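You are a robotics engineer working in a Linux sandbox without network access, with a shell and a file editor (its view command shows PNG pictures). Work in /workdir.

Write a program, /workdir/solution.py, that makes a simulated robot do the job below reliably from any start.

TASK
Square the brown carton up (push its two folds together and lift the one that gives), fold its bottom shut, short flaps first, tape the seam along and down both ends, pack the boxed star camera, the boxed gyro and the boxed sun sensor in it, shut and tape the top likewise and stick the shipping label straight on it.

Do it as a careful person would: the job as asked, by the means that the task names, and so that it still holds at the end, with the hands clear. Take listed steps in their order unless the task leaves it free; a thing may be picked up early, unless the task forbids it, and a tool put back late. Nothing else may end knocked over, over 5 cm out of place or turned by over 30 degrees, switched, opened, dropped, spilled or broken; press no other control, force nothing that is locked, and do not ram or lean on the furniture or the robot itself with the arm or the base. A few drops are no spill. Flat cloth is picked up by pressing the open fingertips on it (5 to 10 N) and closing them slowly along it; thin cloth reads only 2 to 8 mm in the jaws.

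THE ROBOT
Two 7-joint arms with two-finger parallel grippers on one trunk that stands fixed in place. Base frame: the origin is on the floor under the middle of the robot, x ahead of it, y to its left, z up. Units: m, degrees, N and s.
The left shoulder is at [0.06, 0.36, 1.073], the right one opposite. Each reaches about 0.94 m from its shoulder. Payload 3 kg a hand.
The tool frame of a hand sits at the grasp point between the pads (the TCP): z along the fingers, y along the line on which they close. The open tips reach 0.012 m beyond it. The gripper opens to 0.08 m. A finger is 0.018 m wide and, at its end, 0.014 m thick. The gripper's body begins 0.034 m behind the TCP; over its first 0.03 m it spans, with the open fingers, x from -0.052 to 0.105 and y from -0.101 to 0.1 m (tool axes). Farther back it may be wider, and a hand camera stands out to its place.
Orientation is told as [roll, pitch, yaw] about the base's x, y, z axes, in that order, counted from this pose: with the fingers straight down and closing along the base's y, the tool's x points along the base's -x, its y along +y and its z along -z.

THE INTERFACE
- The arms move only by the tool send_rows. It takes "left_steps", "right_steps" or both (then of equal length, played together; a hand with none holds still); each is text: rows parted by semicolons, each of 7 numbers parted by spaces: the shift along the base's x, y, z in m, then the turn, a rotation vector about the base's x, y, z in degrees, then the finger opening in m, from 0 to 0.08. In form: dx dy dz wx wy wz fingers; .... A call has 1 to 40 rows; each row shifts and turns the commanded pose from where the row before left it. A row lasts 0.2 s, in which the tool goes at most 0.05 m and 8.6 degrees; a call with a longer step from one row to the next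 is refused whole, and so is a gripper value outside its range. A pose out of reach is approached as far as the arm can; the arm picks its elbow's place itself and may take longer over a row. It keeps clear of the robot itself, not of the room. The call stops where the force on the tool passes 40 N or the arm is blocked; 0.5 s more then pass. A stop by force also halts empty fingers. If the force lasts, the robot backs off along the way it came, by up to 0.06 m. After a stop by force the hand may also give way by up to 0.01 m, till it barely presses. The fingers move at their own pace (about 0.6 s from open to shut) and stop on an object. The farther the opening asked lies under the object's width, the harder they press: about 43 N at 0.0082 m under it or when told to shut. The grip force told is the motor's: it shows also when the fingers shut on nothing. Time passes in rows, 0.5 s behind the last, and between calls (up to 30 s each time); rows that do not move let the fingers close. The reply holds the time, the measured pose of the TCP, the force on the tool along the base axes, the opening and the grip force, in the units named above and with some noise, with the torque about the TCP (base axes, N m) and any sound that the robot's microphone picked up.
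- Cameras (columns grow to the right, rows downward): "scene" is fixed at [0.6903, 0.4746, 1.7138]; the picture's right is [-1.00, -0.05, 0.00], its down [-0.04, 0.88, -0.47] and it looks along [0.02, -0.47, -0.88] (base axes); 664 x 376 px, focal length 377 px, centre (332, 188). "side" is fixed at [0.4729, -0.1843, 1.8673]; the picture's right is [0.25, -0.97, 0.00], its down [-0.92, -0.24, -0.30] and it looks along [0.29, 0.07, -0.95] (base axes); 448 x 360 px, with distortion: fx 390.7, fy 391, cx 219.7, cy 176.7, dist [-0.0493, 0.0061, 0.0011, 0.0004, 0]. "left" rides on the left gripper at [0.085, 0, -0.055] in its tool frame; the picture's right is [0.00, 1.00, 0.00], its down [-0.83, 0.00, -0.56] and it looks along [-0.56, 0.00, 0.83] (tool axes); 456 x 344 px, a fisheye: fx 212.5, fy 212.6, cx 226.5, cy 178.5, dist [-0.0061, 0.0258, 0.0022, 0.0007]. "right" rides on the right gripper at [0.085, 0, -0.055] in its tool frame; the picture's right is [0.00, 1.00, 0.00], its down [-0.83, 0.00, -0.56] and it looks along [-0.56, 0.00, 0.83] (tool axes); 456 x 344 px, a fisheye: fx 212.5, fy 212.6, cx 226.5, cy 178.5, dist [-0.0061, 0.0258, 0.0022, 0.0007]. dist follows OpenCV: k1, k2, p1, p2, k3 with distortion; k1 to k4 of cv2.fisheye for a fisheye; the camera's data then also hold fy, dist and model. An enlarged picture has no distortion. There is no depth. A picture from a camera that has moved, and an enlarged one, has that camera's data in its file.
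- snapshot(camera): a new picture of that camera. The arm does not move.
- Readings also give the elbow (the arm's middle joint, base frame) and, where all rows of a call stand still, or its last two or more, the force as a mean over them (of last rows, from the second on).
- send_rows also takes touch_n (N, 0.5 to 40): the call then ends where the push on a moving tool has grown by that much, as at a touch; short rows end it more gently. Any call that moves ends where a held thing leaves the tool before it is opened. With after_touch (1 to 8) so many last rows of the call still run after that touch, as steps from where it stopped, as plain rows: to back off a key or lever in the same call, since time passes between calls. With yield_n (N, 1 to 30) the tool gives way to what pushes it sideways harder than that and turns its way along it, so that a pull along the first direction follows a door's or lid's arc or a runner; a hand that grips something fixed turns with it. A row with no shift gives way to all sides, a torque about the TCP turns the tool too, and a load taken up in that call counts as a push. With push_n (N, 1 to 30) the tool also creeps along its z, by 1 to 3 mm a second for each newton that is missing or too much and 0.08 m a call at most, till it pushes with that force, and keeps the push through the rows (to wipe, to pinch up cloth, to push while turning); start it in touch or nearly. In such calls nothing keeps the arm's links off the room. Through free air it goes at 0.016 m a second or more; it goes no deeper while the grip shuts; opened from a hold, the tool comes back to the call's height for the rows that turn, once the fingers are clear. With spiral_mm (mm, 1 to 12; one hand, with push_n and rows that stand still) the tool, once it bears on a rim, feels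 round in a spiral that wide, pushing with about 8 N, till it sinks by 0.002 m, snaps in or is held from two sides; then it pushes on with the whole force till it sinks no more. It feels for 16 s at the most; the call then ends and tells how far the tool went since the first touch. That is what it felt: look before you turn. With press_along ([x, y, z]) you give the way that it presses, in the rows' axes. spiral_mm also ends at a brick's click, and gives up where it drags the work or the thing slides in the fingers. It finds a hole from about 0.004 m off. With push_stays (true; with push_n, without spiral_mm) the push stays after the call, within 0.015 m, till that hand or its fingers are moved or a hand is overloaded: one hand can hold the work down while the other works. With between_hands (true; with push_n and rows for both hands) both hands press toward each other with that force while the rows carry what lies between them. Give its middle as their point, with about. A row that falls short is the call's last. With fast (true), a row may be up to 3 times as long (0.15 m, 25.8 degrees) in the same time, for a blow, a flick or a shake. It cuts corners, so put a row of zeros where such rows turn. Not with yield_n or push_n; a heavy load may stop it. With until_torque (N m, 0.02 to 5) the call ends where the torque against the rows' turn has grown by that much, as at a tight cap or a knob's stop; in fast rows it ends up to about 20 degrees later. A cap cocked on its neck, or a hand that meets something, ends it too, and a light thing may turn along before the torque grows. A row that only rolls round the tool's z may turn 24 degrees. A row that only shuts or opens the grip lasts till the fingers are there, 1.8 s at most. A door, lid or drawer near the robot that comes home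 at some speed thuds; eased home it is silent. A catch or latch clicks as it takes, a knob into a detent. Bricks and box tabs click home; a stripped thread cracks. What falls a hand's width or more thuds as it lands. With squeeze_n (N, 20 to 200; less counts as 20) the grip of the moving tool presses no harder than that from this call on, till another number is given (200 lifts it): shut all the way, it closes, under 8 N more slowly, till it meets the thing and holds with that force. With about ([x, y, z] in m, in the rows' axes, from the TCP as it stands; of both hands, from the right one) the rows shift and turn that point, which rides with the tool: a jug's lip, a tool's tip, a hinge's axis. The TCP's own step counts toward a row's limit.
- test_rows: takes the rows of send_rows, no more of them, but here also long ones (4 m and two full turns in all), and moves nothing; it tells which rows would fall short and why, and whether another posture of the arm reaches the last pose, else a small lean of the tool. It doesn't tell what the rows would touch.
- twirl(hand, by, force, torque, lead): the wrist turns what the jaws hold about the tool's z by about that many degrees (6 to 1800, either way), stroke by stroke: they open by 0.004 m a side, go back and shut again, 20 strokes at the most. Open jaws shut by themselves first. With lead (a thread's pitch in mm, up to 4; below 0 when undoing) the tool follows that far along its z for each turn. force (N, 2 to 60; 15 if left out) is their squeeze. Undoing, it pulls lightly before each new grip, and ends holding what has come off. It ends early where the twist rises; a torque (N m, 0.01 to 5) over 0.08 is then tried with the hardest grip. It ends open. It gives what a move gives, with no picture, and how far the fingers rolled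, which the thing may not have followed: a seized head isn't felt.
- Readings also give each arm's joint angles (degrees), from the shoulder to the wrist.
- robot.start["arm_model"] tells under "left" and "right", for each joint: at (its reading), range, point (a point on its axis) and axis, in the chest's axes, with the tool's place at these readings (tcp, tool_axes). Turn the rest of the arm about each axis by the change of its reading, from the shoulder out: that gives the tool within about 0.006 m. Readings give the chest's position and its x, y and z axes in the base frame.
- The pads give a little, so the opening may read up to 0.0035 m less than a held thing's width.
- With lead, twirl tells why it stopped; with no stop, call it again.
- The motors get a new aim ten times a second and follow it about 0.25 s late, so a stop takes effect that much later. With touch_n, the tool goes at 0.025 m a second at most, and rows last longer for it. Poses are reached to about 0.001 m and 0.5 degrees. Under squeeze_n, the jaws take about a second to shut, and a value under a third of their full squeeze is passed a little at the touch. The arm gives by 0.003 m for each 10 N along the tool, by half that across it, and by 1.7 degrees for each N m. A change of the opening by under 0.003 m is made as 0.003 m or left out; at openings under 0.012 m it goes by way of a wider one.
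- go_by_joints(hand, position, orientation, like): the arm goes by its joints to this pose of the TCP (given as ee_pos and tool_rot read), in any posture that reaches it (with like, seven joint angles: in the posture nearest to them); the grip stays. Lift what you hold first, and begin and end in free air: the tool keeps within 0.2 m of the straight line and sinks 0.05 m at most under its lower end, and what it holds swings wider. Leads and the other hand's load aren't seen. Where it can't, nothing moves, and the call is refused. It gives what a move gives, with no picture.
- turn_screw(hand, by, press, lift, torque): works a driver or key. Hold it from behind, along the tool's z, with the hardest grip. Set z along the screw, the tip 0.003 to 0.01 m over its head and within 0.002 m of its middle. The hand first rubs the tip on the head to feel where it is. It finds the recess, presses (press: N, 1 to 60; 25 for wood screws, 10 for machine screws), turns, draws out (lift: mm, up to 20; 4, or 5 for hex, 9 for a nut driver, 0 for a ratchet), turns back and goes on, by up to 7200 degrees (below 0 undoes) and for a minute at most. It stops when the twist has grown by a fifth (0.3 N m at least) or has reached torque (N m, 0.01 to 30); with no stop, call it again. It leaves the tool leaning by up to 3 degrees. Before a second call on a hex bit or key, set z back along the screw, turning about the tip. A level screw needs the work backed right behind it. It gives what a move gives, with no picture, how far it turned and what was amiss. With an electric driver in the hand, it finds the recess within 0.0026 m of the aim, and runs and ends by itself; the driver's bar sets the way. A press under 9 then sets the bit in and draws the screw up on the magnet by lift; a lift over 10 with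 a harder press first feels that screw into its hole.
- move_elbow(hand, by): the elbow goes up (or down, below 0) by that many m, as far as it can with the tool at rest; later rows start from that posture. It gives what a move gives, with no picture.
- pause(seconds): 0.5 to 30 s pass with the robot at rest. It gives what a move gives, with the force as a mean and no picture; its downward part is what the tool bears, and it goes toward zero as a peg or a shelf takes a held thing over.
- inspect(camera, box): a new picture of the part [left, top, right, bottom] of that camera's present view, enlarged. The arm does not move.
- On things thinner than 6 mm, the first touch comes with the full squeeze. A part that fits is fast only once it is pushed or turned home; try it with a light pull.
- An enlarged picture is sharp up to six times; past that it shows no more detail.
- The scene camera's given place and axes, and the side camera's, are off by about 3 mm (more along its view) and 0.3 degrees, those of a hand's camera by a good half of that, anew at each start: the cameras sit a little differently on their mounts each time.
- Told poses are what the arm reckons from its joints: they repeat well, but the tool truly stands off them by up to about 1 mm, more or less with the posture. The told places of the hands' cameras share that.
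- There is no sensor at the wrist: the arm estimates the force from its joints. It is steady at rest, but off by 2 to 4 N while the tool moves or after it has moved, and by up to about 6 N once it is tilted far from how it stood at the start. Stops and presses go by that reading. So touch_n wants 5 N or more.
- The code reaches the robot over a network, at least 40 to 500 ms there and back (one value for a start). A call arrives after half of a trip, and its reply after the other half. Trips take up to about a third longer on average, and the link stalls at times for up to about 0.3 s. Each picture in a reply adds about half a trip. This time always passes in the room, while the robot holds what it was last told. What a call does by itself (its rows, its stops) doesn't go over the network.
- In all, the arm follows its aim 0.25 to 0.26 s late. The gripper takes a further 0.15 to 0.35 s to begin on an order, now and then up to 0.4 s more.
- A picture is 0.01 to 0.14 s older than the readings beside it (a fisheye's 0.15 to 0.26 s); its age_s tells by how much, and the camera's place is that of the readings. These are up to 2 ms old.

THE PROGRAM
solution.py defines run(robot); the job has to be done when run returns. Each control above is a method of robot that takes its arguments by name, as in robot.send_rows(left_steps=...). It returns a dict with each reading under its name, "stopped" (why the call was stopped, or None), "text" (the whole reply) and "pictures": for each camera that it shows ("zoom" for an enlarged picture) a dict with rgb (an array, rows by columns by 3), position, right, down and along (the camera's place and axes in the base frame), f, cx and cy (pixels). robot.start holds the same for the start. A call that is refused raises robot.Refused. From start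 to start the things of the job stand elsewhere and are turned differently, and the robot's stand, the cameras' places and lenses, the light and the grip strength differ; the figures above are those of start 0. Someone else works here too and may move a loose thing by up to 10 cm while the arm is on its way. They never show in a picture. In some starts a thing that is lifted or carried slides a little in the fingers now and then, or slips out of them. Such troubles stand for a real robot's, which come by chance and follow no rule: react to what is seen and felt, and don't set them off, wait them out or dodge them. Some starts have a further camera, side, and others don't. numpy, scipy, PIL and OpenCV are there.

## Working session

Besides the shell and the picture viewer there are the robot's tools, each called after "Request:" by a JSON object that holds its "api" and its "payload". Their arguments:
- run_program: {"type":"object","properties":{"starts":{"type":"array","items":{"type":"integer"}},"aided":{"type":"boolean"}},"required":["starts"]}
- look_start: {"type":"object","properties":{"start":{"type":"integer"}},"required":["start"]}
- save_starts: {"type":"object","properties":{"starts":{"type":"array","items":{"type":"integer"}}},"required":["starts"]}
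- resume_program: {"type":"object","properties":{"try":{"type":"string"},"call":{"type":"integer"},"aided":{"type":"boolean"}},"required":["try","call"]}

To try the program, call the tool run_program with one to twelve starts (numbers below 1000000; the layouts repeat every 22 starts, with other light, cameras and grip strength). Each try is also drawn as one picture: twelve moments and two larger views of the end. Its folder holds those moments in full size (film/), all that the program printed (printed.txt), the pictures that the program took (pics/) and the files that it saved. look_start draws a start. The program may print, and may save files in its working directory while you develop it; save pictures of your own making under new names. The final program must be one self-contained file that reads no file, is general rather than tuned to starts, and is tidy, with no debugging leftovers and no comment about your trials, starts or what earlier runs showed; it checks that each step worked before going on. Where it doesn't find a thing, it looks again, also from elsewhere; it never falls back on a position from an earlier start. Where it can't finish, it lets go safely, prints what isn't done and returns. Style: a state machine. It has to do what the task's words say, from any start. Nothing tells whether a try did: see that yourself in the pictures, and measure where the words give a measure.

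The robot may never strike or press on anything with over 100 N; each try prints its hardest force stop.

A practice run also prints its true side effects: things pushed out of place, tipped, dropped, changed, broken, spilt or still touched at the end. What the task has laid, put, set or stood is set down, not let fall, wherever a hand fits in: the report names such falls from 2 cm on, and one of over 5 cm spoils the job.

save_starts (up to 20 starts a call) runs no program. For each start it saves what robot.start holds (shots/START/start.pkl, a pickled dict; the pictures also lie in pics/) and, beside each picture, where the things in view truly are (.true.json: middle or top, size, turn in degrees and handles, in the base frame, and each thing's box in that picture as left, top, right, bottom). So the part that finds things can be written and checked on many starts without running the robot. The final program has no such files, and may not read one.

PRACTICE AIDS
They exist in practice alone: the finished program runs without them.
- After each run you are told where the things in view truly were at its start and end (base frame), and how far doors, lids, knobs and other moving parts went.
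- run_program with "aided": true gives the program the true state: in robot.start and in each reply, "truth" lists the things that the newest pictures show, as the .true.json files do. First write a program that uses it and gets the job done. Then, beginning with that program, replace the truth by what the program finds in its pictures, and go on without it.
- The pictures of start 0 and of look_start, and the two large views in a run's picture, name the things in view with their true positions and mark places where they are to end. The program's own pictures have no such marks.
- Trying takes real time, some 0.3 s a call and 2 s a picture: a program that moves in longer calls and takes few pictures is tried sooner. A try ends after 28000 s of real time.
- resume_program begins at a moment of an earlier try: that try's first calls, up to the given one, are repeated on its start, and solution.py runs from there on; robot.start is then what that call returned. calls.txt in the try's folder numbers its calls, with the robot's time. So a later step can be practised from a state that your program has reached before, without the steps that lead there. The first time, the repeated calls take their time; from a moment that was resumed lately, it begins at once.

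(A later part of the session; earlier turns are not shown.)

```bash
cd /workdir && sed -n 330,680p src/6_job.py
```

```text
            x = vec(TAPE_X, y, TAPE_TURN, 0, 90, 90, 90, 90)
            carton = standing_blocks("top", x)
            far_hand = hand_points([taping_pose(*placed(x, RIM["top"]), -0.14, -0.05, 12)])
            return min(clearance(gun, carton), clearance(skin(feeder), carton) - 0.08,
                       clearance(far_hand, self.blocks("leaflet")), 0.03) - 0.05 * abs(y + 0.03)

        self.tape_y = max(np.arange(-0.05, 0.031, 0.01), key=room_at)

    def work_room(self):
        room = [upending_room(self.upend_y), turning_room((TAPE_X, self.tape_y, 0)), turning_room(PACKING_PLACE)]
        if self.form == "flat":
            room += [squaring_room(self.work_y), sliding_room(self.carton, self.work_y)]
        return np.vstack(room)

    def needed_room(self):
        return np.vstack([self.work_room()] + [self.gun_room(x) for x in self.gun_places()])

    def gun_places(self):
        """Where the gun belongs and where it lies."""
        return [x for x in (self.gun_home, self.places["tape gun"]) if x is not None]

    @staticmethod
    def gun_room(x):
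        return np.vstack([skin(gun_blocks(x), 0.03), low_points(solo("right", gun_grip(x, 0.05)))])

    def gun_spot(self):
        """The nearest place for the gun that is out of the work's way, if possible without moving a box."""
        gun, arm = self.places["tape gun"], self.body.arms["right"]
        room = self.work_room()
        room = room[room[:, 1] < self.work_y - 0.1]
        if clearance(room, gun_blocks(gun)) > 0.008:
            return gun

        def cost(x):
            points = self.gun_room(x)
            boxes_there = sum(clearance(points, self.blocks(name)) < 0.012 for name in BOXES)
            return np.linalg.norm(x[:2] - gun[:2]) + 0.15 * boxes_there

        spots = [vec(x, y, turn, FLAT) for x in np.arange(0.68, 0.81, 0.03)
                 for y in np.arange(0.075 - self.edges["right"], gun[1], 0.02) for turn in {0, gun[2]}]
        for x in sorted(spots, key=cost):
            if clearance(room, gun_blocks(x)) > 0.02 and arm.posture(shifted(gun_grip(x, 0.05), UP * 0.16)) is not None:
                return x
        raise Trouble("there is no room to work")

    def better_moved_now(self, name):
        """Whether a box can be gripped now, but not for packing once the carton stands open."""
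        open_carton = standing_blocks("top", vec(*PACKING_PLACE, 0, 0, 0, -35, -35))
        later = self.blocks(*self.places.keys() - {name}) + open_carton
        return (self.best_grip(name, packing_grips(name), later) is None
                and self.best_grip(name, moving_grips(name, self.places[name]), self.obstacles(name)) is not None)

    def make_room(self):
        """Move one thing that is in the work's way: first the boxes, then the gun."""
        self.choose_spots()
        gun_spot = self.gun_rest = self.gun_spot()
        needed = np.vstack([self.needed_room(), self.gun_room(gun_spot)])
        work = np.vstack([self.work_room(), self.gun_room(gun_spot)])
        for name in BOXES:
            if clearance(work, self.blocks(name)) < 0.008 or self.better_moved_now(name):
                self.move_box_aside(name, needed)
                return "make_room"
        if gun_spot is self.places["tape gun"]:
            return "square_up"
        self.move_gun(gun_spot)
        return "make_room"

    # ------------------------------------------------------------ states: the carton

    def square_up(self):
        body, before = self.body, self.carton

        def from_now(stages):
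            return [stage._replace(opening=max(stage.opening, before[3])) for stage in stages]

        sliding, opening = from_now(SLIDING), from_now(OPENING)
        self.travel(both_shifted(squaring_step(before, self.work_y, sliding[0]), up=0.14))
        x = self.fit_carton(body.look(*HANDS), self.form, before)
        if x is None or moved(before, x):
            return "survey" if self.form == "flat" else "check_squared"
        x = self.carton = (before + x) / 2
        steps = [squaring_step(x, self.work_y, stage) for stage in sliding]
        body.move([both_shifted(steps[0], up=0.012)], speed=0.15)
        body.move(steps[:2], speed=0.025)
        body.move(squaring_steps(x, self.work_y, sliding[1:5]), speed=0.1)
        body.move(steps[5:], speed=0.02, dwell=1)
        if self.form == "flat" and body.force("left")[1] - body.force("right")[1] < 12:
            raise Trouble("the hands do not feel the carton's folds")
        body.move(squaring_steps(x, self.work_y, opening), speed=0.06, dwell=5)
        body.persist(squaring_steps(x, self.work_y, EASING), speed=0.08)
        body.move([both_shifted(body.aim, up=0.04, outward=0.025)])
        return "check_squared"

    def check_squared(self):
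        self.see_carton(("lying", (WORK_X, self.work_y, 0, 78)), ("lying", (WORK_X, self.work_y, 0, 25)),
                        ("lying", self.carton))
        if self.carton[3] < 8:
            self.form, self.carton[3] = "flat", 2
            return "survey"
        if self.carton[3] < 60:
            return "square_up"
        self.tick_off("squaring")
        return "tip_over"

    def tip_over(self):
        body, tip = self.body, tipping(self.form, self.carton, self.work_y if self.form == "lying" else self.upend_y)
        beside = tipping_step(tip, 0, 0.018)
        self.travel(both_shifted(beside, up=0.1, outward=0.02))
        body.move([beside], speed=0.15)
        body.move([tipping_step(tip, 0, -0.007)], speed=0.03, dwell=1)
        if body.force("left")[1] - body.force("right")[1] < 10:
            raise Trouble("the hands do not feel the carton's walls")
        arc = [tipping_step(tip, share, -0.007, tip.height) for share in np.linspace(0, 1, 7)]
        body.persist(arc + [tipping_step(tip, 1, -0.007, lift=0.008)], speed=0.1, spin=30)
        body.move([tipping_step(tip, 1, -0.007)], speed=0.02)
        body.move([tipping_step(tip, 1, 0.02)], speed=0.05)
        body.move([both_shifted(body.aim, up=0.1, outward=0.04)])
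        return "check_tipped"

    def check_tipped(self):
        before = self.form
        after = {"lying": ("bottom", (WORK_X, self.work_y, 0, 0, 0, 0, 0, 0)),
                 "bottom": ("on end", (WORK_X + 0.01, self.upend_y, 0)),
                 "on end": ("top", (WORK_X + 0.01, self.upend_y, 90, 0, 0, 0, 0, 0))}
        self.see_carton(after[before], (before, self.carton))
        if self.form in (before, "on end"):
            return "tip_over"
        return "fold_short_flaps" if self.form == "bottom" else "spread_flaps"

    def fold_short_flaps(self):
        body, step = self.body, partial(short_flap_step, *self.rim())
        self.travel(both_shifted(step(0, 0.045, 30, 0.04), up=0.07))
        overbent = (105, 0.045, 25), (120, 0.045, 17), (135, 0.044, 10), (150, 0.042, 3), (166, 0.04, 0)
        down = [step(angle, 0.045, 30) for angle in range(60, 91, 15)] + [step(*stage) for stage in overbent]
        body.move([step(0, 0.045, 30, 0.02)] + [step(angle, 0.045, 30) for angle in range(0, 60, 15)], speed=0.08)
        body.move(down, speed=0.06, dwell=20)
        body.move(down[::-1], speed=0.08)
        body.move([both_shifted(body.aim, up=0.1, outward=0.1)])
        self.carton[4:6] = 90
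        self.see_carton()
        if min(self.carton[4:6]) < 60:
            raise Trouble("a short flap has sprung back")
        return "turn_for_taping"

    def drag(self, hand, short, to):
        """Pinch a flap and draw the carton to another place and turn."""
        body, x = self.body, self.carton
        angle, grip = (x[4], 0.04) if short else (np.clip(x[7], -15, 5), OPEN)
        way = [flap_pinch(placed(at, RIM[self.form])[0], at[2], short, angle, 0.0) for at in np.linspace(x[:3], to, 9)]
        self.travel({OTHER[hand]: self.parked(OTHER[hand])})
        self.travel({hand: shifted(way[0], way[0].R[:, 2] * -0.06, grip)})
        body.move(solo(hand, gripping(way[0], grip)), speed=0.1)
        body.set_grip(hand, 0.0)
        body.move(solo(hand, *way), speed=0.1)
        body.set_grip(hand, grip)
        body.move(solo(hand, shifted(way[-1], way[-1].R[:, 2] * -0.06, grip)))
        self.see_carton((self.form, (*to, *x[3:])))
        if np.linalg.norm(self.carton[:2] - to[:2]) > 0.015 or abs(self.carton[2] - to[2]) > 4:
            raise Trouble("the carton has not followed the hand")

    def taping_place(self):
        return vec(TAPE_X, self.tape_y, TAPE_TURN)

    def turn_for_taping(self):
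        self.drag("right", False, self.taping_place())
        return "fold_long_flaps"

    def fold_long_flaps(self):
        body, step = self.body, partial(long_flap_step, *self.rim())
        first = min(*self.carton[6:8], 0)
        tilt = 30 - 0.7 * first
        self.travel(both_shifted(step(first, 0.06, tilt, 0.03), up=0.07))
        body.move([step(first, 0.06, tilt, 0.015)], speed=0.12)
        inward = [step(first * 0.55, 0.06, 30 - 0.42 * first)]
        inward += [step(angle, 0.05, 30 + max(0, angle - 15) / 6) for angle in (0, 15, 30, 45)]
        down = [step(angle, 0.05, 40) for angle in (60, 75, 90, 97)]
        body.move(inward + down, speed=0.05, dwell=25)
        body.move(down[::-1] + [step(45, 0.05, 40), step(30, 0.05, 40)], speed=0.08)
        self.carton[6:8] = 52
        self.see_carton()
        if min(self.carton[6:8]) < 38:
            raise Trouble("a long flap has sprung back")
        return "tape"

    def is_lined_up(self):
        overreach = self.body.arms["right"].overreach(taping_pose(*self.rim(SHUT), -0.147, -0.05, 12))
        return overreach < -0.012 and is_small(self.carton[:3] - self.taping_place(), 0.03, 8)

    def line_up(self):
        """Take a carton that has shifted between both hands, and slide it back to the place for taping."""
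        body, x, to = self.body, self.carton, self.taping_place()
        step = partial(clasping, RIM[self.form] - 0.025)
        self.travel(both_shifted(step(x, 0.02), up=0.1))
        body.move([step(x, 0.02)], speed=0.12)
        body.move([step(x, -0.006)], speed=0.03, dwell=1)
        body.move([step(at, -0.006) for at in np.linspace(x[:3], to, 6)] + [step(to, 0.02)], speed=0.04, spin=15)
        body.move([both_shifted(body.aim, up=0.1)])
        self.see_carton((self.form, (*to, *x[3:])))
        return "tape"

    def raise_gun(self, pose):
        """Pick the gun up and hold it ready for taping; tell how it has slipped on the way."""
        self.take_gun()
        arm = self.body.arms["right"]
        tipping_poses = [arm.drawn_in(at, arm.overreach(self.grasp.pose)) for at in tipping_up(self.grasp.place)]
        self.body.move(solo("right", *tipping_poses), speed=0.1, spin=25)
        self.travel({"right": pose})
        self.body.keep_posture("right", TAPE_POSTURE)
        slip = self.gun_slip()
        if slip is None or not is_small(slip, 0.004, 7):
            raise Trouble("the tape gun has slid in the fingers")
        return slip

    def tape(self):
        if not self.is_lined_up():
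            return "line_up"
        body, (top, M) = self.body, self.rim(SHUT)
        across, seam = M[:, 0], M[:, 1]

        def beside_seam(up, out=0.0):
            return touching(top + across * (0.055 + out) + seam * 0.032 + UP * up, UP, leaning(across, -40), OPEN)

        def roll(hold, *stations, **how):
            poses = [making_up_for(taping_pose(top, M, *at), slip) for at in stations]
            body.move([{"left": hold, "right": pose} for pose in poses], **how)
            if body.pose("right").grip > 0.027:
                raise Trouble("the tape gun has caught on the carton")

        def dab_far_wall(up, first=-0.118):
            """Press briskly, as weak jaws yield to a slow push, and deeper each time until tape is heard to unroll."""
            for along in np.arange(first, -0.104, 0.004):
                roll(hold, (-0.131, up, 12), (along, up, 12), speed=0.1, dwell=1)
                if "rip" in body.heard:
                    break
            return along

        self.reach_for_gun()
        body.keep_posture("right", GUN_POSTURE)
        hold, shut = shutting(top, M, 90, 0.007), [shutting(top, M, angle) for angle in (38, 50, 58, 66, 74, 82, 90)]
        self.travel({"left": shifted(shutting(top, M, 45), UP * 0.08)})
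        body.move(solo("left", shut[0]))
        body.move(solo("left", *shut, hold), speed=0.017, dwell=2)
        try:
            slip = self.raise_gun(taping_pose(top - across * 0.16, M, -0.15, -0.01, 12))
        except Trouble:
            body.move(solo("left", *shut[::-1]), speed=0.03)
            raise
        roll(hold, (-0.147, -0.05, 12), (-0.136, -0.05, 12), speed=0.15)
        along = dab_far_wall(-0.05)
        for up in (-0.033, -0.016):
            roll(hold, (along + 0.002, up, 12), speed=0.05)
            if "rip" not in body.heard:
                along = dab_far_wall(up, along)
        roll(hold, (-0.127, -0.008, 12), (-0.127, 0.008, 12), (-0.117, 0.015, 12), speed=0.03)
        roll(hold, (-0.104, 0.014, 12), (-0.1, 0.003, 12), speed=0.02)
        roll(hold, (0, 0.003, 5), speed=0.05)
        body.move(solo("left", shifted(hold, UP * 0.045), shifted(hold, UP * 0.055 + across * 0.12),
                       beside_seam(0.05, 0.05), beside_seam(0.01)))
        hold = beside_seam(-0.009)
        roll(hold, (0, 0.003, 5), speed=0.02)
        roll(hold, (0.05, 0.002, -25), (0.085, 0.001, -55), (0.104, 0, -70), speed=0.08, spin=35)
        roll(hold, (0.114, 0.011, -74), (0.128, 0.008, -78), (0.135, -0.003, -82), (0.134, -0.014, -85), speed=0.03)
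        roll(hold, (0.105, -0.014, -85), touch=6)
        held = slipped(body.pose("right"), slip)
        wall = np.clip((held.p + held.R @ GUN_ROLLER - top) @ seam, 0.115, 0.124)
        roll(hold, (wall - 0.006, -0.014, -85), speed=0.02, dwell=1)
        roll(hold, (wall - 0.006, -0.055, -85), speed=0.03)
        roll(hold, (wall - 0.004, -0.055, -45), speed=0.1, spin=25)
        for angle in range(-35, -22, 4):
            roll(hold, (wall - 0.001, -0.055, angle), speed=0.05, dwell=1)
            if "snap" in body.heard:
                break
        roll(hold, (0.16, -0.048, -35), speed=0.06)
        body.move([{"left": beside_seam(0.03), "right": taping_pose(top - across * 0.14, M, 0.16, -0.03, -35)},
                   {"left": beside_seam(0.09, 0.15), "right": taping_pose(top - across * 0.17, M, 0.04, -0.03, -45)}],
                  speed=0.2)
        self.carton[4:8] = 90
        self.tapings[self.form] += 1
        return "put_gun_back"

    def put_gun_back(self):
        spot = self.gun_home if self.form == "top" else self.gun_rest
        if self.grasp or moved(self.places["tape gun"], spot):
            self.move_gun(spot)
        return "check_tape"

    def check_tape(self):
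        top = self.rim(SHUT)[0]
        pictures = self.look_from({hand: looking(top + eye, top - UP * 0.03) for hand, eye in TAPE_EYES.items()})
        pictures += self.see_carton()
        far_end, seam, near_end = taped_shares(pictures, *self.rim(SHUT))
        if seam < 0.65 or min(far_end, near_end) < 0.8 and self.tapings[self.form] < 3:
            return "tape"
        if min(far_end, near_end) < 0.8:
            print(f"The tape on the {self.form} may not reach down both ends.")
        self.tick_off(self.form)
        return "tip_over" if self.form == "bottom" else "take_label"

    def spread_flaps(self):
        """Bend the long flaps outward, to make room for the hand."""
        body, step = self.body, partial(long_flap_step, *self.rim(), inside=True)
        first = max(*self.carton[6:8], 0)
        self.travel(both_shifted(step(first, 0.055, 20, 0.016), up=0.045))
        body.move([step(first, 0.055, 20, 0.016)], speed=0.08)
        body.move([step(angle, 0.055, 20) for angle in (-20, -40, -55, -65)], speed=0.04, dwell=20)
        body.move([step(-45, 0.055, 20), step(-30, 0.06, 20)], speed=0.06)
        body.move([both_shifted(body.aim, up=0.06)])
        self.carton[6:8] = -35
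        self.see_carton()
        if max(self.carton[6:8]) > -22:
            raise Trouble("a long flap has sprung back")
        return "turn_for_packing"

    # ------------------------------------------------------------ states: packing

    def turn_for_packing(self):
        self.drag("left", True, PACKING_PLACE)
        return "pack"

    def packed_place(self, name):
        way, (rim, M) = PACKING[name], self.rim()
        middle = rim + M[:, 0] * way.across
        return box_place(*middle[:2], self.carton[2] + 90 * way.long_grip, FLAT, FLOOR + way.floor)

    def pack(self):
        body, name = self.body, self.to_do[0]
        grip = self.take_box(name, packing_grips(name))
        if grip is None:
            self.move_box_aside(name, self.needed_room())
            return "pack"
        way = PACKING[name]
        pose = box_grip(name, self.packed_place(name), -self.rim()[1][:, 0], way.lean, way.overhang, 0.0)
        self.travel({grip.hand: raised(pose, 0.975)})
        body.move(solo(grip.hand, shifted(pose, UP * 0.1)), speed=0.15)
        self.set_down(pose, OPEN if way.long_grip else 0.07)
        body.move(solo(grip.hand, raised(body.aim[grip.hand], 0.975)), speed=0.12)
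        self.see_packed(name, body.look(grip.hand))
        return self.after_packing(name)

    def after_packing(self, name):
        self.tick_off(name)
        if name == "gyro":
            return "push_gyro_to_wall"
        self.see_carton()
        return "pack" if self.to_do[0] in BOXES else "fold_short_flaps"

    def see_packed(self, name, pictures):
        if find(name, pictures, near=[self.packed_place(name)]) is None:
            raise Trouble(f"the {name} is not seen in the carton")

    def is_in_carton(self, name):
```

```bash
cd /workdir && sed -n 680,1010p src/6_job.py
```

```text
    def is_in_carton(self, name):
        rim, M = self.rim()
        picture, _ = self.look_from({"left": looking(rim + vec(-0.05, 0.02, 0.28), rim), "right": self.parked("right")})
        return any(np.all(np.abs((np.r_[spot, 0] - rim) @ M)[:2] < (HALF_WIDTH, HALF_LENGTH))
                   for spot in picture.spots(BOXES[name].colour, 0.05, 6e-4))

    def push_gyro_to_wall(self):
        body, hand, (rim, M) = self.body, "right", self.rim()
        foot = vec(*rim[:2], FLOOR + 0.036)

        def at(back, up=0.0):
            return Pose(foot - M[:, 0] * back + UP * up, leaning(-M[:, 0], min(17 + 400 * back, 35)), 0.02)

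        self.travel({"left": self.parked("left")})
        self.travel({hand: at(0.047, 0.18)})
        body.move(solo(hand, at(0.047, 0.05)), speed=0.15)
        if not body.move(solo(hand, at(0.047)), touch=10):
            body.move(solo(hand, at(0.008)), speed=0.03)
        body.move(solo(hand, at(0.03, 0.01), at(0.03, 0.18)), speed=0.12)
        self.see_packed("gyro", body.look(hand))
        self.see_carton()
        return "pack"

    # ------------------------------------------------------------ states: the label

    def take_label(self):
        body, feeder = self.body, self.places["label feeder"]
        label = placed(feeder, FEEDER_TOP)[0]
        self.travel({"right": self.parked("right")})
        if not self.still_there("label feeder", self.look_from({"left": looking(label + vec(-0.14, 0, 0.2), label)})):
            return "take_label"
        at = partial(peeling, self.places["label feeder"])
        self.travel({"left": at(0.075, 0.03, 0.03)}, PINCH_POSTURE)
        body.move(solo("left", at(0.06, 0.003, 0.03)), speed=0.1)
        body.move(solo("left", at(0.018, 0.003, 0.03), at(0.0195, 0.016, 0.03)), speed=0.04)
        body.set_grip("left", 0.0)
        body.load["left"] = (label_corners(*placed(feeder, FEEDER_TOP)) - body.aim["left"].p) @ body.aim["left"].R
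        body.move(solo("left", at(0.06, 0.02, 0.0), at(0.12, 0.075, 0.0, 38)), speed=0.05)
        return "lay_label"

    def label_slip(self):
        """How the label, whose far end lies on the carton, has slid in the fingers; None if it is not in them."""
        shape = partial(held_label_shape, self.body.pose("left"))
        guesses = [(0, 0, turn, 20, 48) for turn in (0, -15, 15)]
        seen = fit(self.body.look(*HANDS), shape, guesses, (0.004, 0.004, 4, 4, 4))
        return seen.x[:3] if seen.match > 0.6 and is_small(seen.x, 0.03, 45) else None

    def lay_label(self):
        """Lay the label's far end on the carton, set it straight, and hold it down while the fingers let go."""
        body, x, slip = self.body, label_on(np.r_[self.carton, LABEL_PLACE]), np.zeros(3)

        def at(*stage, **how):
            return making_up_for(laying(x, *stage, **how), slip)

        self.travel({"right": shifted(pressing(x, 0.07, 0.07, -35), LEFT * -0.05)})
        body.move(solo("left", raised(body.aim["left"], at(48, 38, 0.04).p[2]), at(48, 38, 0.04)), speed=0.15)
        for tries_left in (2, 1, 0):
            body.move(solo("left", at(48, 38, 0.005), at(30, 43), at(14, 48)), speed=0.03, spin=15)
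            seen = self.label_slip()
            if seen is None or is_small(seen - slip, 0.012, 4) or not tries_left:
                break
            body.move(solo("left", at(30, 43), at(48, 38, 0.03)), speed=0.05, spin=20)
            slip = seen
            body.move(solo("left", at(48, 38, 0.03)), speed=0.05, spin=20)
        body.move(solo("right", pressing(x, 0.036, 0.03, -35)), speed=0.1)
        body.move(solo("right", pressing(x, 0.036, -0.006, -35)), speed=0.03, dwell=3)
        body.let_go("left", 0.014)
        body.move(solo("left", at(14, 48, grip=0.02, back=0.03)), speed=0.02)
        body.move(solo("left", at(14, 48, grip=0.02, back=0.08)), speed=0.08)
        body.move(solo("right", pressing(x, 0.036, 0.06, -35)), speed=0.1)
        return "check_laid"

    def check_laid(self):
        if self.body.holds("left"):
            self.see_carton()
            return "lay_label"
        self.see_carton(("top", self.carton[:8]), ("labelled", np.r_[self.carton[:8], LABEL_PLACE]))
        return "press_label" if self.form == "labelled" else "take_label"

    def press_label(self):
        body, x = self.body, label_on(self.carton)
        self.travel({"left": self.parked("left")})
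        self.travel({"right": pressing(x, 0.036, 0.04)})
        for along in (0.036, 0, -0.038):
            body.move(solo("right", pressing(x, along, 0.024)), speed=0.1)
            body.move(solo("right", pressing(x, along, -0.006)), speed=0.03, dwell=5)
            body.move(solo("right", pressing(x, along, 0.024)), speed=0.06)
        return "check_label"

    def check_label(self):
        self.see_carton()
        leeway = HALF_WIDTH - LABEL_HALF_WIDTH + 0.005, HALF_LENGTH - 1.5 * LABEL_THIRD, 8
        if np.all(np.abs(self.carton[8:]) < leeway):
            self.tick_off("label")
        else:
            print("The label sticks askew or over an edge.")
        return "finish"

    # ------------------------------------------------------------ states: after a trouble, and at the end

    def tick_off(self, step):
        self.to_do = [other for other in self.to_do if other != step]

    def free_hands(self):
        """Draw the hands back, and set a box or the gun down where it was taken from, unless it is lost."""
        body, grasp = self.body, self.grasp
        body.wait(1)
        if grasp and body.pose(grasp.hand).grip < 0.012:
            body.let_go(grasp.hand, 0.0)
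            self.fallen.add(grasp.name)
            self.grasp = None
        body.back_off()
        if self.grasp:
            self.travel({OTHER[grasp.hand]: self.parked(OTHER[grasp.hand])})
            self.put_on_table(grasp.place, grasp.pose)

    def see_carton_again(self):
        """Look at the carton, unless the interrupted work begins with that."""
        if self.form != "flat" and not self.interrupted.startswith("check"):
            self.see_carton()

    def recover(self):
        """Free the hands and see where things are now."""
        self.free_hands()
        if self.form == "flat" and self.interrupted != "check_squared":
            self.interrupted = "survey"
        self.see_carton_again()
        name = self.to_do[0]
        if self.interrupted == "pack" and name in BOXES and name not in self.places and self.is_in_carton(name):
            self.fallen.discard(name)
            self.interrupted = self.after_packing(name)
        if "top" in self.to_do:
            self.search("tape gun", *(name for name in BOXES if name in self.to_do))
            if self.edges and not self.gun_is_handy(self.places["tape gun"]):
                self.fallen.add("tape gun")
        return "set_right"

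    def set_right(self):
        """Take one step toward having a fallen thing lie flat and within reach; with none left, go on with the work."""
        if not self.fallen:
            return self.interrupted
        name = min(self.fallen)
        x = self.examine(name)
        if name in BOXES and is_propped(x):
            self.move_box_aside(name, self.needed_room())
        elif x[3] == FLAT and (name in BOXES or self.gun_is_handy(x)):
            self.fallen.remove(name)
            if name == "tape gun" and self.interrupted == "tape" and self.gun_is_astray(x):
                self.move_gun(self.gun_rest)
            self.see_carton_again()
        elif name in BOXES:
            self.tumble(name)
        elif x[3] == UPSIDE_DOWN and (plan := self.flip_plan(x)):
            self.flip_gun(*plan)
        elif x[3] >= ON_ROLL and (plan := self.topple_plan(x)):
            self.topple_gun(x, *plan)
        else:
            self.draw_gun(x)
        return "set_right"

    def examine(self, name):
        """Look at a fallen thing from two sides, to tell how it lies."""
        at = placed(self.places[name], TABLE + 0.03)[0]
        hand = "left" if at[1] > 0.05 else "right"
        self.travel({OTHER[hand]: self.parked(OTHER[hand])})
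        pictures = [self.look_from({hand: looking(at + eye * (1, SIDE[hand], 1), at)})[0] for eye in CLOSE_EYES]
        x = self.locate(name, pictures, self.places[name])
        if x is None:
            raise Trouble(f"cannot tell how the {name} lies")
        self.places[name] = x
        return x

    def tumble(self, name):
        """Tip a box on by a quarter turn, or else bring it where there is room for that."""
        grips, needed = tumbling_grips(name, self.places[name]), self.needed_room()
        grip = self.take_box(name, grips)
        if grip is None:
            return self.move_box_aside(name, needed)
        if self.grasp.place[3] == ON_SIDE:
            return self.put_box_down(grips[grip], ON_END, needed)
        self.put_box_down(grips[grip], FLAT, needed)

    def gun_is_handy(self, x):
        way = "right", [shifted(gun_grip(x, 0.05), UP * 0.005)], self.obstacles("tape gun")
        return self.way_cost(*way) < np.inf and self.way_strain(*way) < 10

    def gun_is_astray(self, x):
        """Whether the arm would come too near the other one in raising the gun from x."""
        return not is_small(np.r_[x[:2] - self.gun_rest[:2], wrap(x[2] - self.gun_rest[2])], 0.12, 40)

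    def gun_fits(self, x, room):
        """Whether the gun would lie safely on the table at x, this far from other things."""
        points = skin(gun_blocks(x), 0.04)
        return (gun_top(x)[0] > 0.61 and x[0] > 0.6 and points[:, 1].min() > -0.03 - self.edges["right"]
                and x[1] > 0.08 - self.edges["right"] and clearance(points, self.obstacles("tape gun")) > room)

    def way_to_touch(self, name, x, ways, berth=0.0):
        """The best of these (hand, first pose, last pose) to touch a thing that lies at x; None if none will do."""
        blade = [] if name in BOXES else gun_blade(x)
        others = [other._replace(half=other.half + berth) for other in self.obstacles(name)]
        return self.best_way([((hand, *way), hand, densely(way, 0.05), 1 + way[0].R[2, 2]) for hand, *way in ways
                              if clearance(hand_points(way[:1]), blade) > 0.005], others)

    def approach(self, hand, pose):
        self.travel({OTHER[hand]: self.parked(OTHER[hand])})
        self.travel({hand: self.body.arms[hand].lifted(pose, pose.p[2] + 0.06)})

    def draw(self, name, hands, tops, is_good):
        """Press the fingertips on a thing at one of these points, and draw it to the nearest place that is good."""
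        body, x, others = self.body, self.places[name], self.obstacles(name)
        points = skin(self.blocks(name), 0.04)
        room = min(clearance(points, others), 0.015) - 0.005
        presses = [touching(top, UP, leaning(rot_z(turn)[:, 0], lean), 0.015)
                   for top in tops for turn in range(-75, 76, 15) for lean in range(0, 61, 15)]
        presses = [(hand, press) for hand in hands for press in presses
                   if self.way_cost(hand, [press], others) < np.inf]
        if not presses:
            raise Trouble(f"the {name} is out of reach")
        grid = np.arange(-0.36, 0.37, 0.03)
        shifts = sorted((vec(a, b, 0) for a in grid for b in grid), key=np.linalg.norm)[5:]
        for (margin, berth), shift in itertools.product(((0.03, 0.012), (0.012, 0.0)), shifts):
            there = np.r_[x[:3] + shift, x[3:]]
            is_free = all(clearance(points + shift * share, others) > room for share in np.linspace(1, 0.1, 10))
            ways = ((hand, press, shifted(press, shift)) for hand, press in presses)
            if is_free and is_good(there, margin) and (way := self.way_to_touch(name, x, ways, berth)):
                break
        else:
            raise Trouble(f"there is no room to draw the {name} nearer")
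        hand, press, _ = way
        self.approach(hand, press)
        body.move(solo(hand, shifted(press, UP * 0.025)), speed=0.1)
        if body.move(solo(hand, shifted(press, UP * -0.015)), touch=8):
            pressed = shifted(body.aim[hand], UP * -0.002)
            body.move(solo(hand, pressed, shifted(pressed, shift)), speed=0.06)
        body.move(solo(hand, shifted(body.aim[hand], UP * 0.07)), speed=0.12)
        self.places[name] = there

    def draw_box(self, name):
        x, others = self.examine(name), self.obstacles(name)
        grips = [grip for grip in moving_grips(name, x) if grip.unease(name, x) < 1.1]

        def is_good(there, margin):
            return (there[0] > 0.58 and 0.05 - self.edges["right"] < there[1] < self.edges["left"] - 0.05
                    and any(self.way_cost(grip.hand, grip.way(name, there), others) < 0.03 / margin for grip in grips))

        middle, M, half = box_blocks(name, x)[0]
        tops = [middle + M @ ((half - (0.011, 0.011, 0)) * (i, j, 1)) for i in (-1, 0, 1) for j in (-1, 0, 1)]
        self.draw(name, HANDS, tops, is_good)

    def draw_gun(self, x):
        def is_good(there, margin):
            lying = toppled(there) if x[3] >= ON_ROLL else there
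            hold = handle_end(lying, 1, 0) if x[3] == UPSIDE_DOWN else gun_grip(lying, 0.05)
            return (self.body.arms["right"].overreach(hold) < 0.015 - margin
                    and self.gun_fits(there, margin) and self.gun_fits(lying, margin)
                    and clearance(hand_points([hold]), self.obstacles("tape gun")) > 0.7 * margin
                    and (self.gun_is_handy, self.flip_plan, self.topple_plan, self.topple_plan)[int(x[3])](there))

        tops = [gun_top(x), *(gun_top(x) + CIRCLE[::3] * 0.035 if x[3] < ON_ROLL else ())]
        self.draw("tape gun", ["right"], tops, is_good)

    def topple_plan(self, x):
        """The hand's way to ease a gun that stands on edge over on its side plate; None if there is no room."""
        push = -gun_frame(x)[1][:, 2]
        starts = [Pose(gun_top(x) - push * 0.06 - UP * 0.008, leaning(np.cross(push, UP) * side, lean), 0.0)
                  for side in (-1, 1) for lean in range(-30, 31, 10)]
        ways = [("right", start, shifted(start, push * 0.1)) for start in starts]
        return self.way_to_touch("tape gun", x, ways) if self.gun_fits(toppled(x), 0.01) else None

    def topple_gun(self, x, hand, start, end):
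        self.approach(hand, start)
        self.body.move(solo(hand, start), speed=0.08)
        self.body.move(solo(hand, end, shifted(end, UP * 0.05)), speed=0.03)
        self.places["tape gun"] = toppled(x)

    def flip_plan(self, x):
        """A grip on the end of an upturned gun's handle, a place to lay it the other way, and the poses to there."""
        arm, others = self.body.arms["right"], self.obstacles("tape gun")
        spots = [vec(a, b, turn, FLAT) for a in np.arange(0.62, 0.81, 0.04) for b in np.arange(-0.6, -0.15, 0.04)
                 for turn in range(-180, 180, 30) if abs(wrap(turn - x[2] - 180)) < 100]
        spots.sort(key=lambda spot: np.linalg.norm(spot[:2] - self.gun_rest[:2]) + abs(spot[2]) / 500)
        for side in sorted((-1, 1), key=lambda side: side * cos(x[2])):
            grips = {lean: handle_end(x, side, lean) for lean in range(-30, 31, 10)}
            grip = self.best_way([(grip, "right", [grip], abs(lean) / 20) for lean, grip in grips.items()],
                                 others + gun_blocks(x)[1:])
            if grip is None:
                continue
            posture, hanging = arm.posture(grip), arm.drawn_in(Pose(grip.p + UP * 0.33, grips[0].R, 0.0), -0.01)
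            for spot in spots:
                way = [hanging, *laying_down(spot, -side)]
                column = np.vstack([np.linspace(way[0].p, way[1].p, 8) - UP * below for below in (0.1, 0.15, 0.2)])
                if (max(map(arm.overreach, way)) < 0.005 and clearance(column, others) > 0.06
                        and self.gun_fits(spot, 0.03) and self.gun_is_handy(spot)
                        and arm.follow(posture, way) is not None):
                    return grip, spot, way
        return None

    def flip_gun(self, grip, spot, way):
        """Let the gun swing down from a light grip on its handle's end, then hold it fast and lay it down."""
        body = self.body
        self.approach("right", grip)
        body.move(solo("right", shifted(grip, UP * 0.04)), speed=0.1)
        body.move(solo("right", grip), touch=10)
        body.move(solo("right", gripping(body.aim["right"], 0.0)), dwell=6, squeeze=20)
        if abs(body.pose("right").grip - 0.023) > 0.005:
            raise Trouble("the fingers missed the tape gun")
        body.move(solo("right", way[0]), speed=0.1, dwell=3, squeeze=20)
        body.move(solo("right", way[0]), dwell=2)
        body.move(solo("right", *way[1:]), speed=0.1, spin=30)
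        body.set_grip("right", 0.05)
        body.move(solo("right", shifted(body.aim["right"], UP * 0.08)), speed=0.12)
        self.places["tape gun"] = spot

    def finish(self):
        for _ in range(3):
            try:
                self.free_hands()
                if self.body.holds("left"):
                    self.travel({"left": laying(label_on(np.r_[self.carton, LABEL_PLACE]), 48, 38, 0.01)})
                    self.body.let_go("left", 0.03)
                self.travel({hand: self.parked(hand) for hand in HANDS})
                break
            except (Trouble, self.body.robot.Refused) as trouble:
                print(f"finish: {trouble}")
        if self.to_do:
            print("Not done:", ", ".join(self.to_do))
        return "done"


def run(robot):
    Job(robot).run()
```

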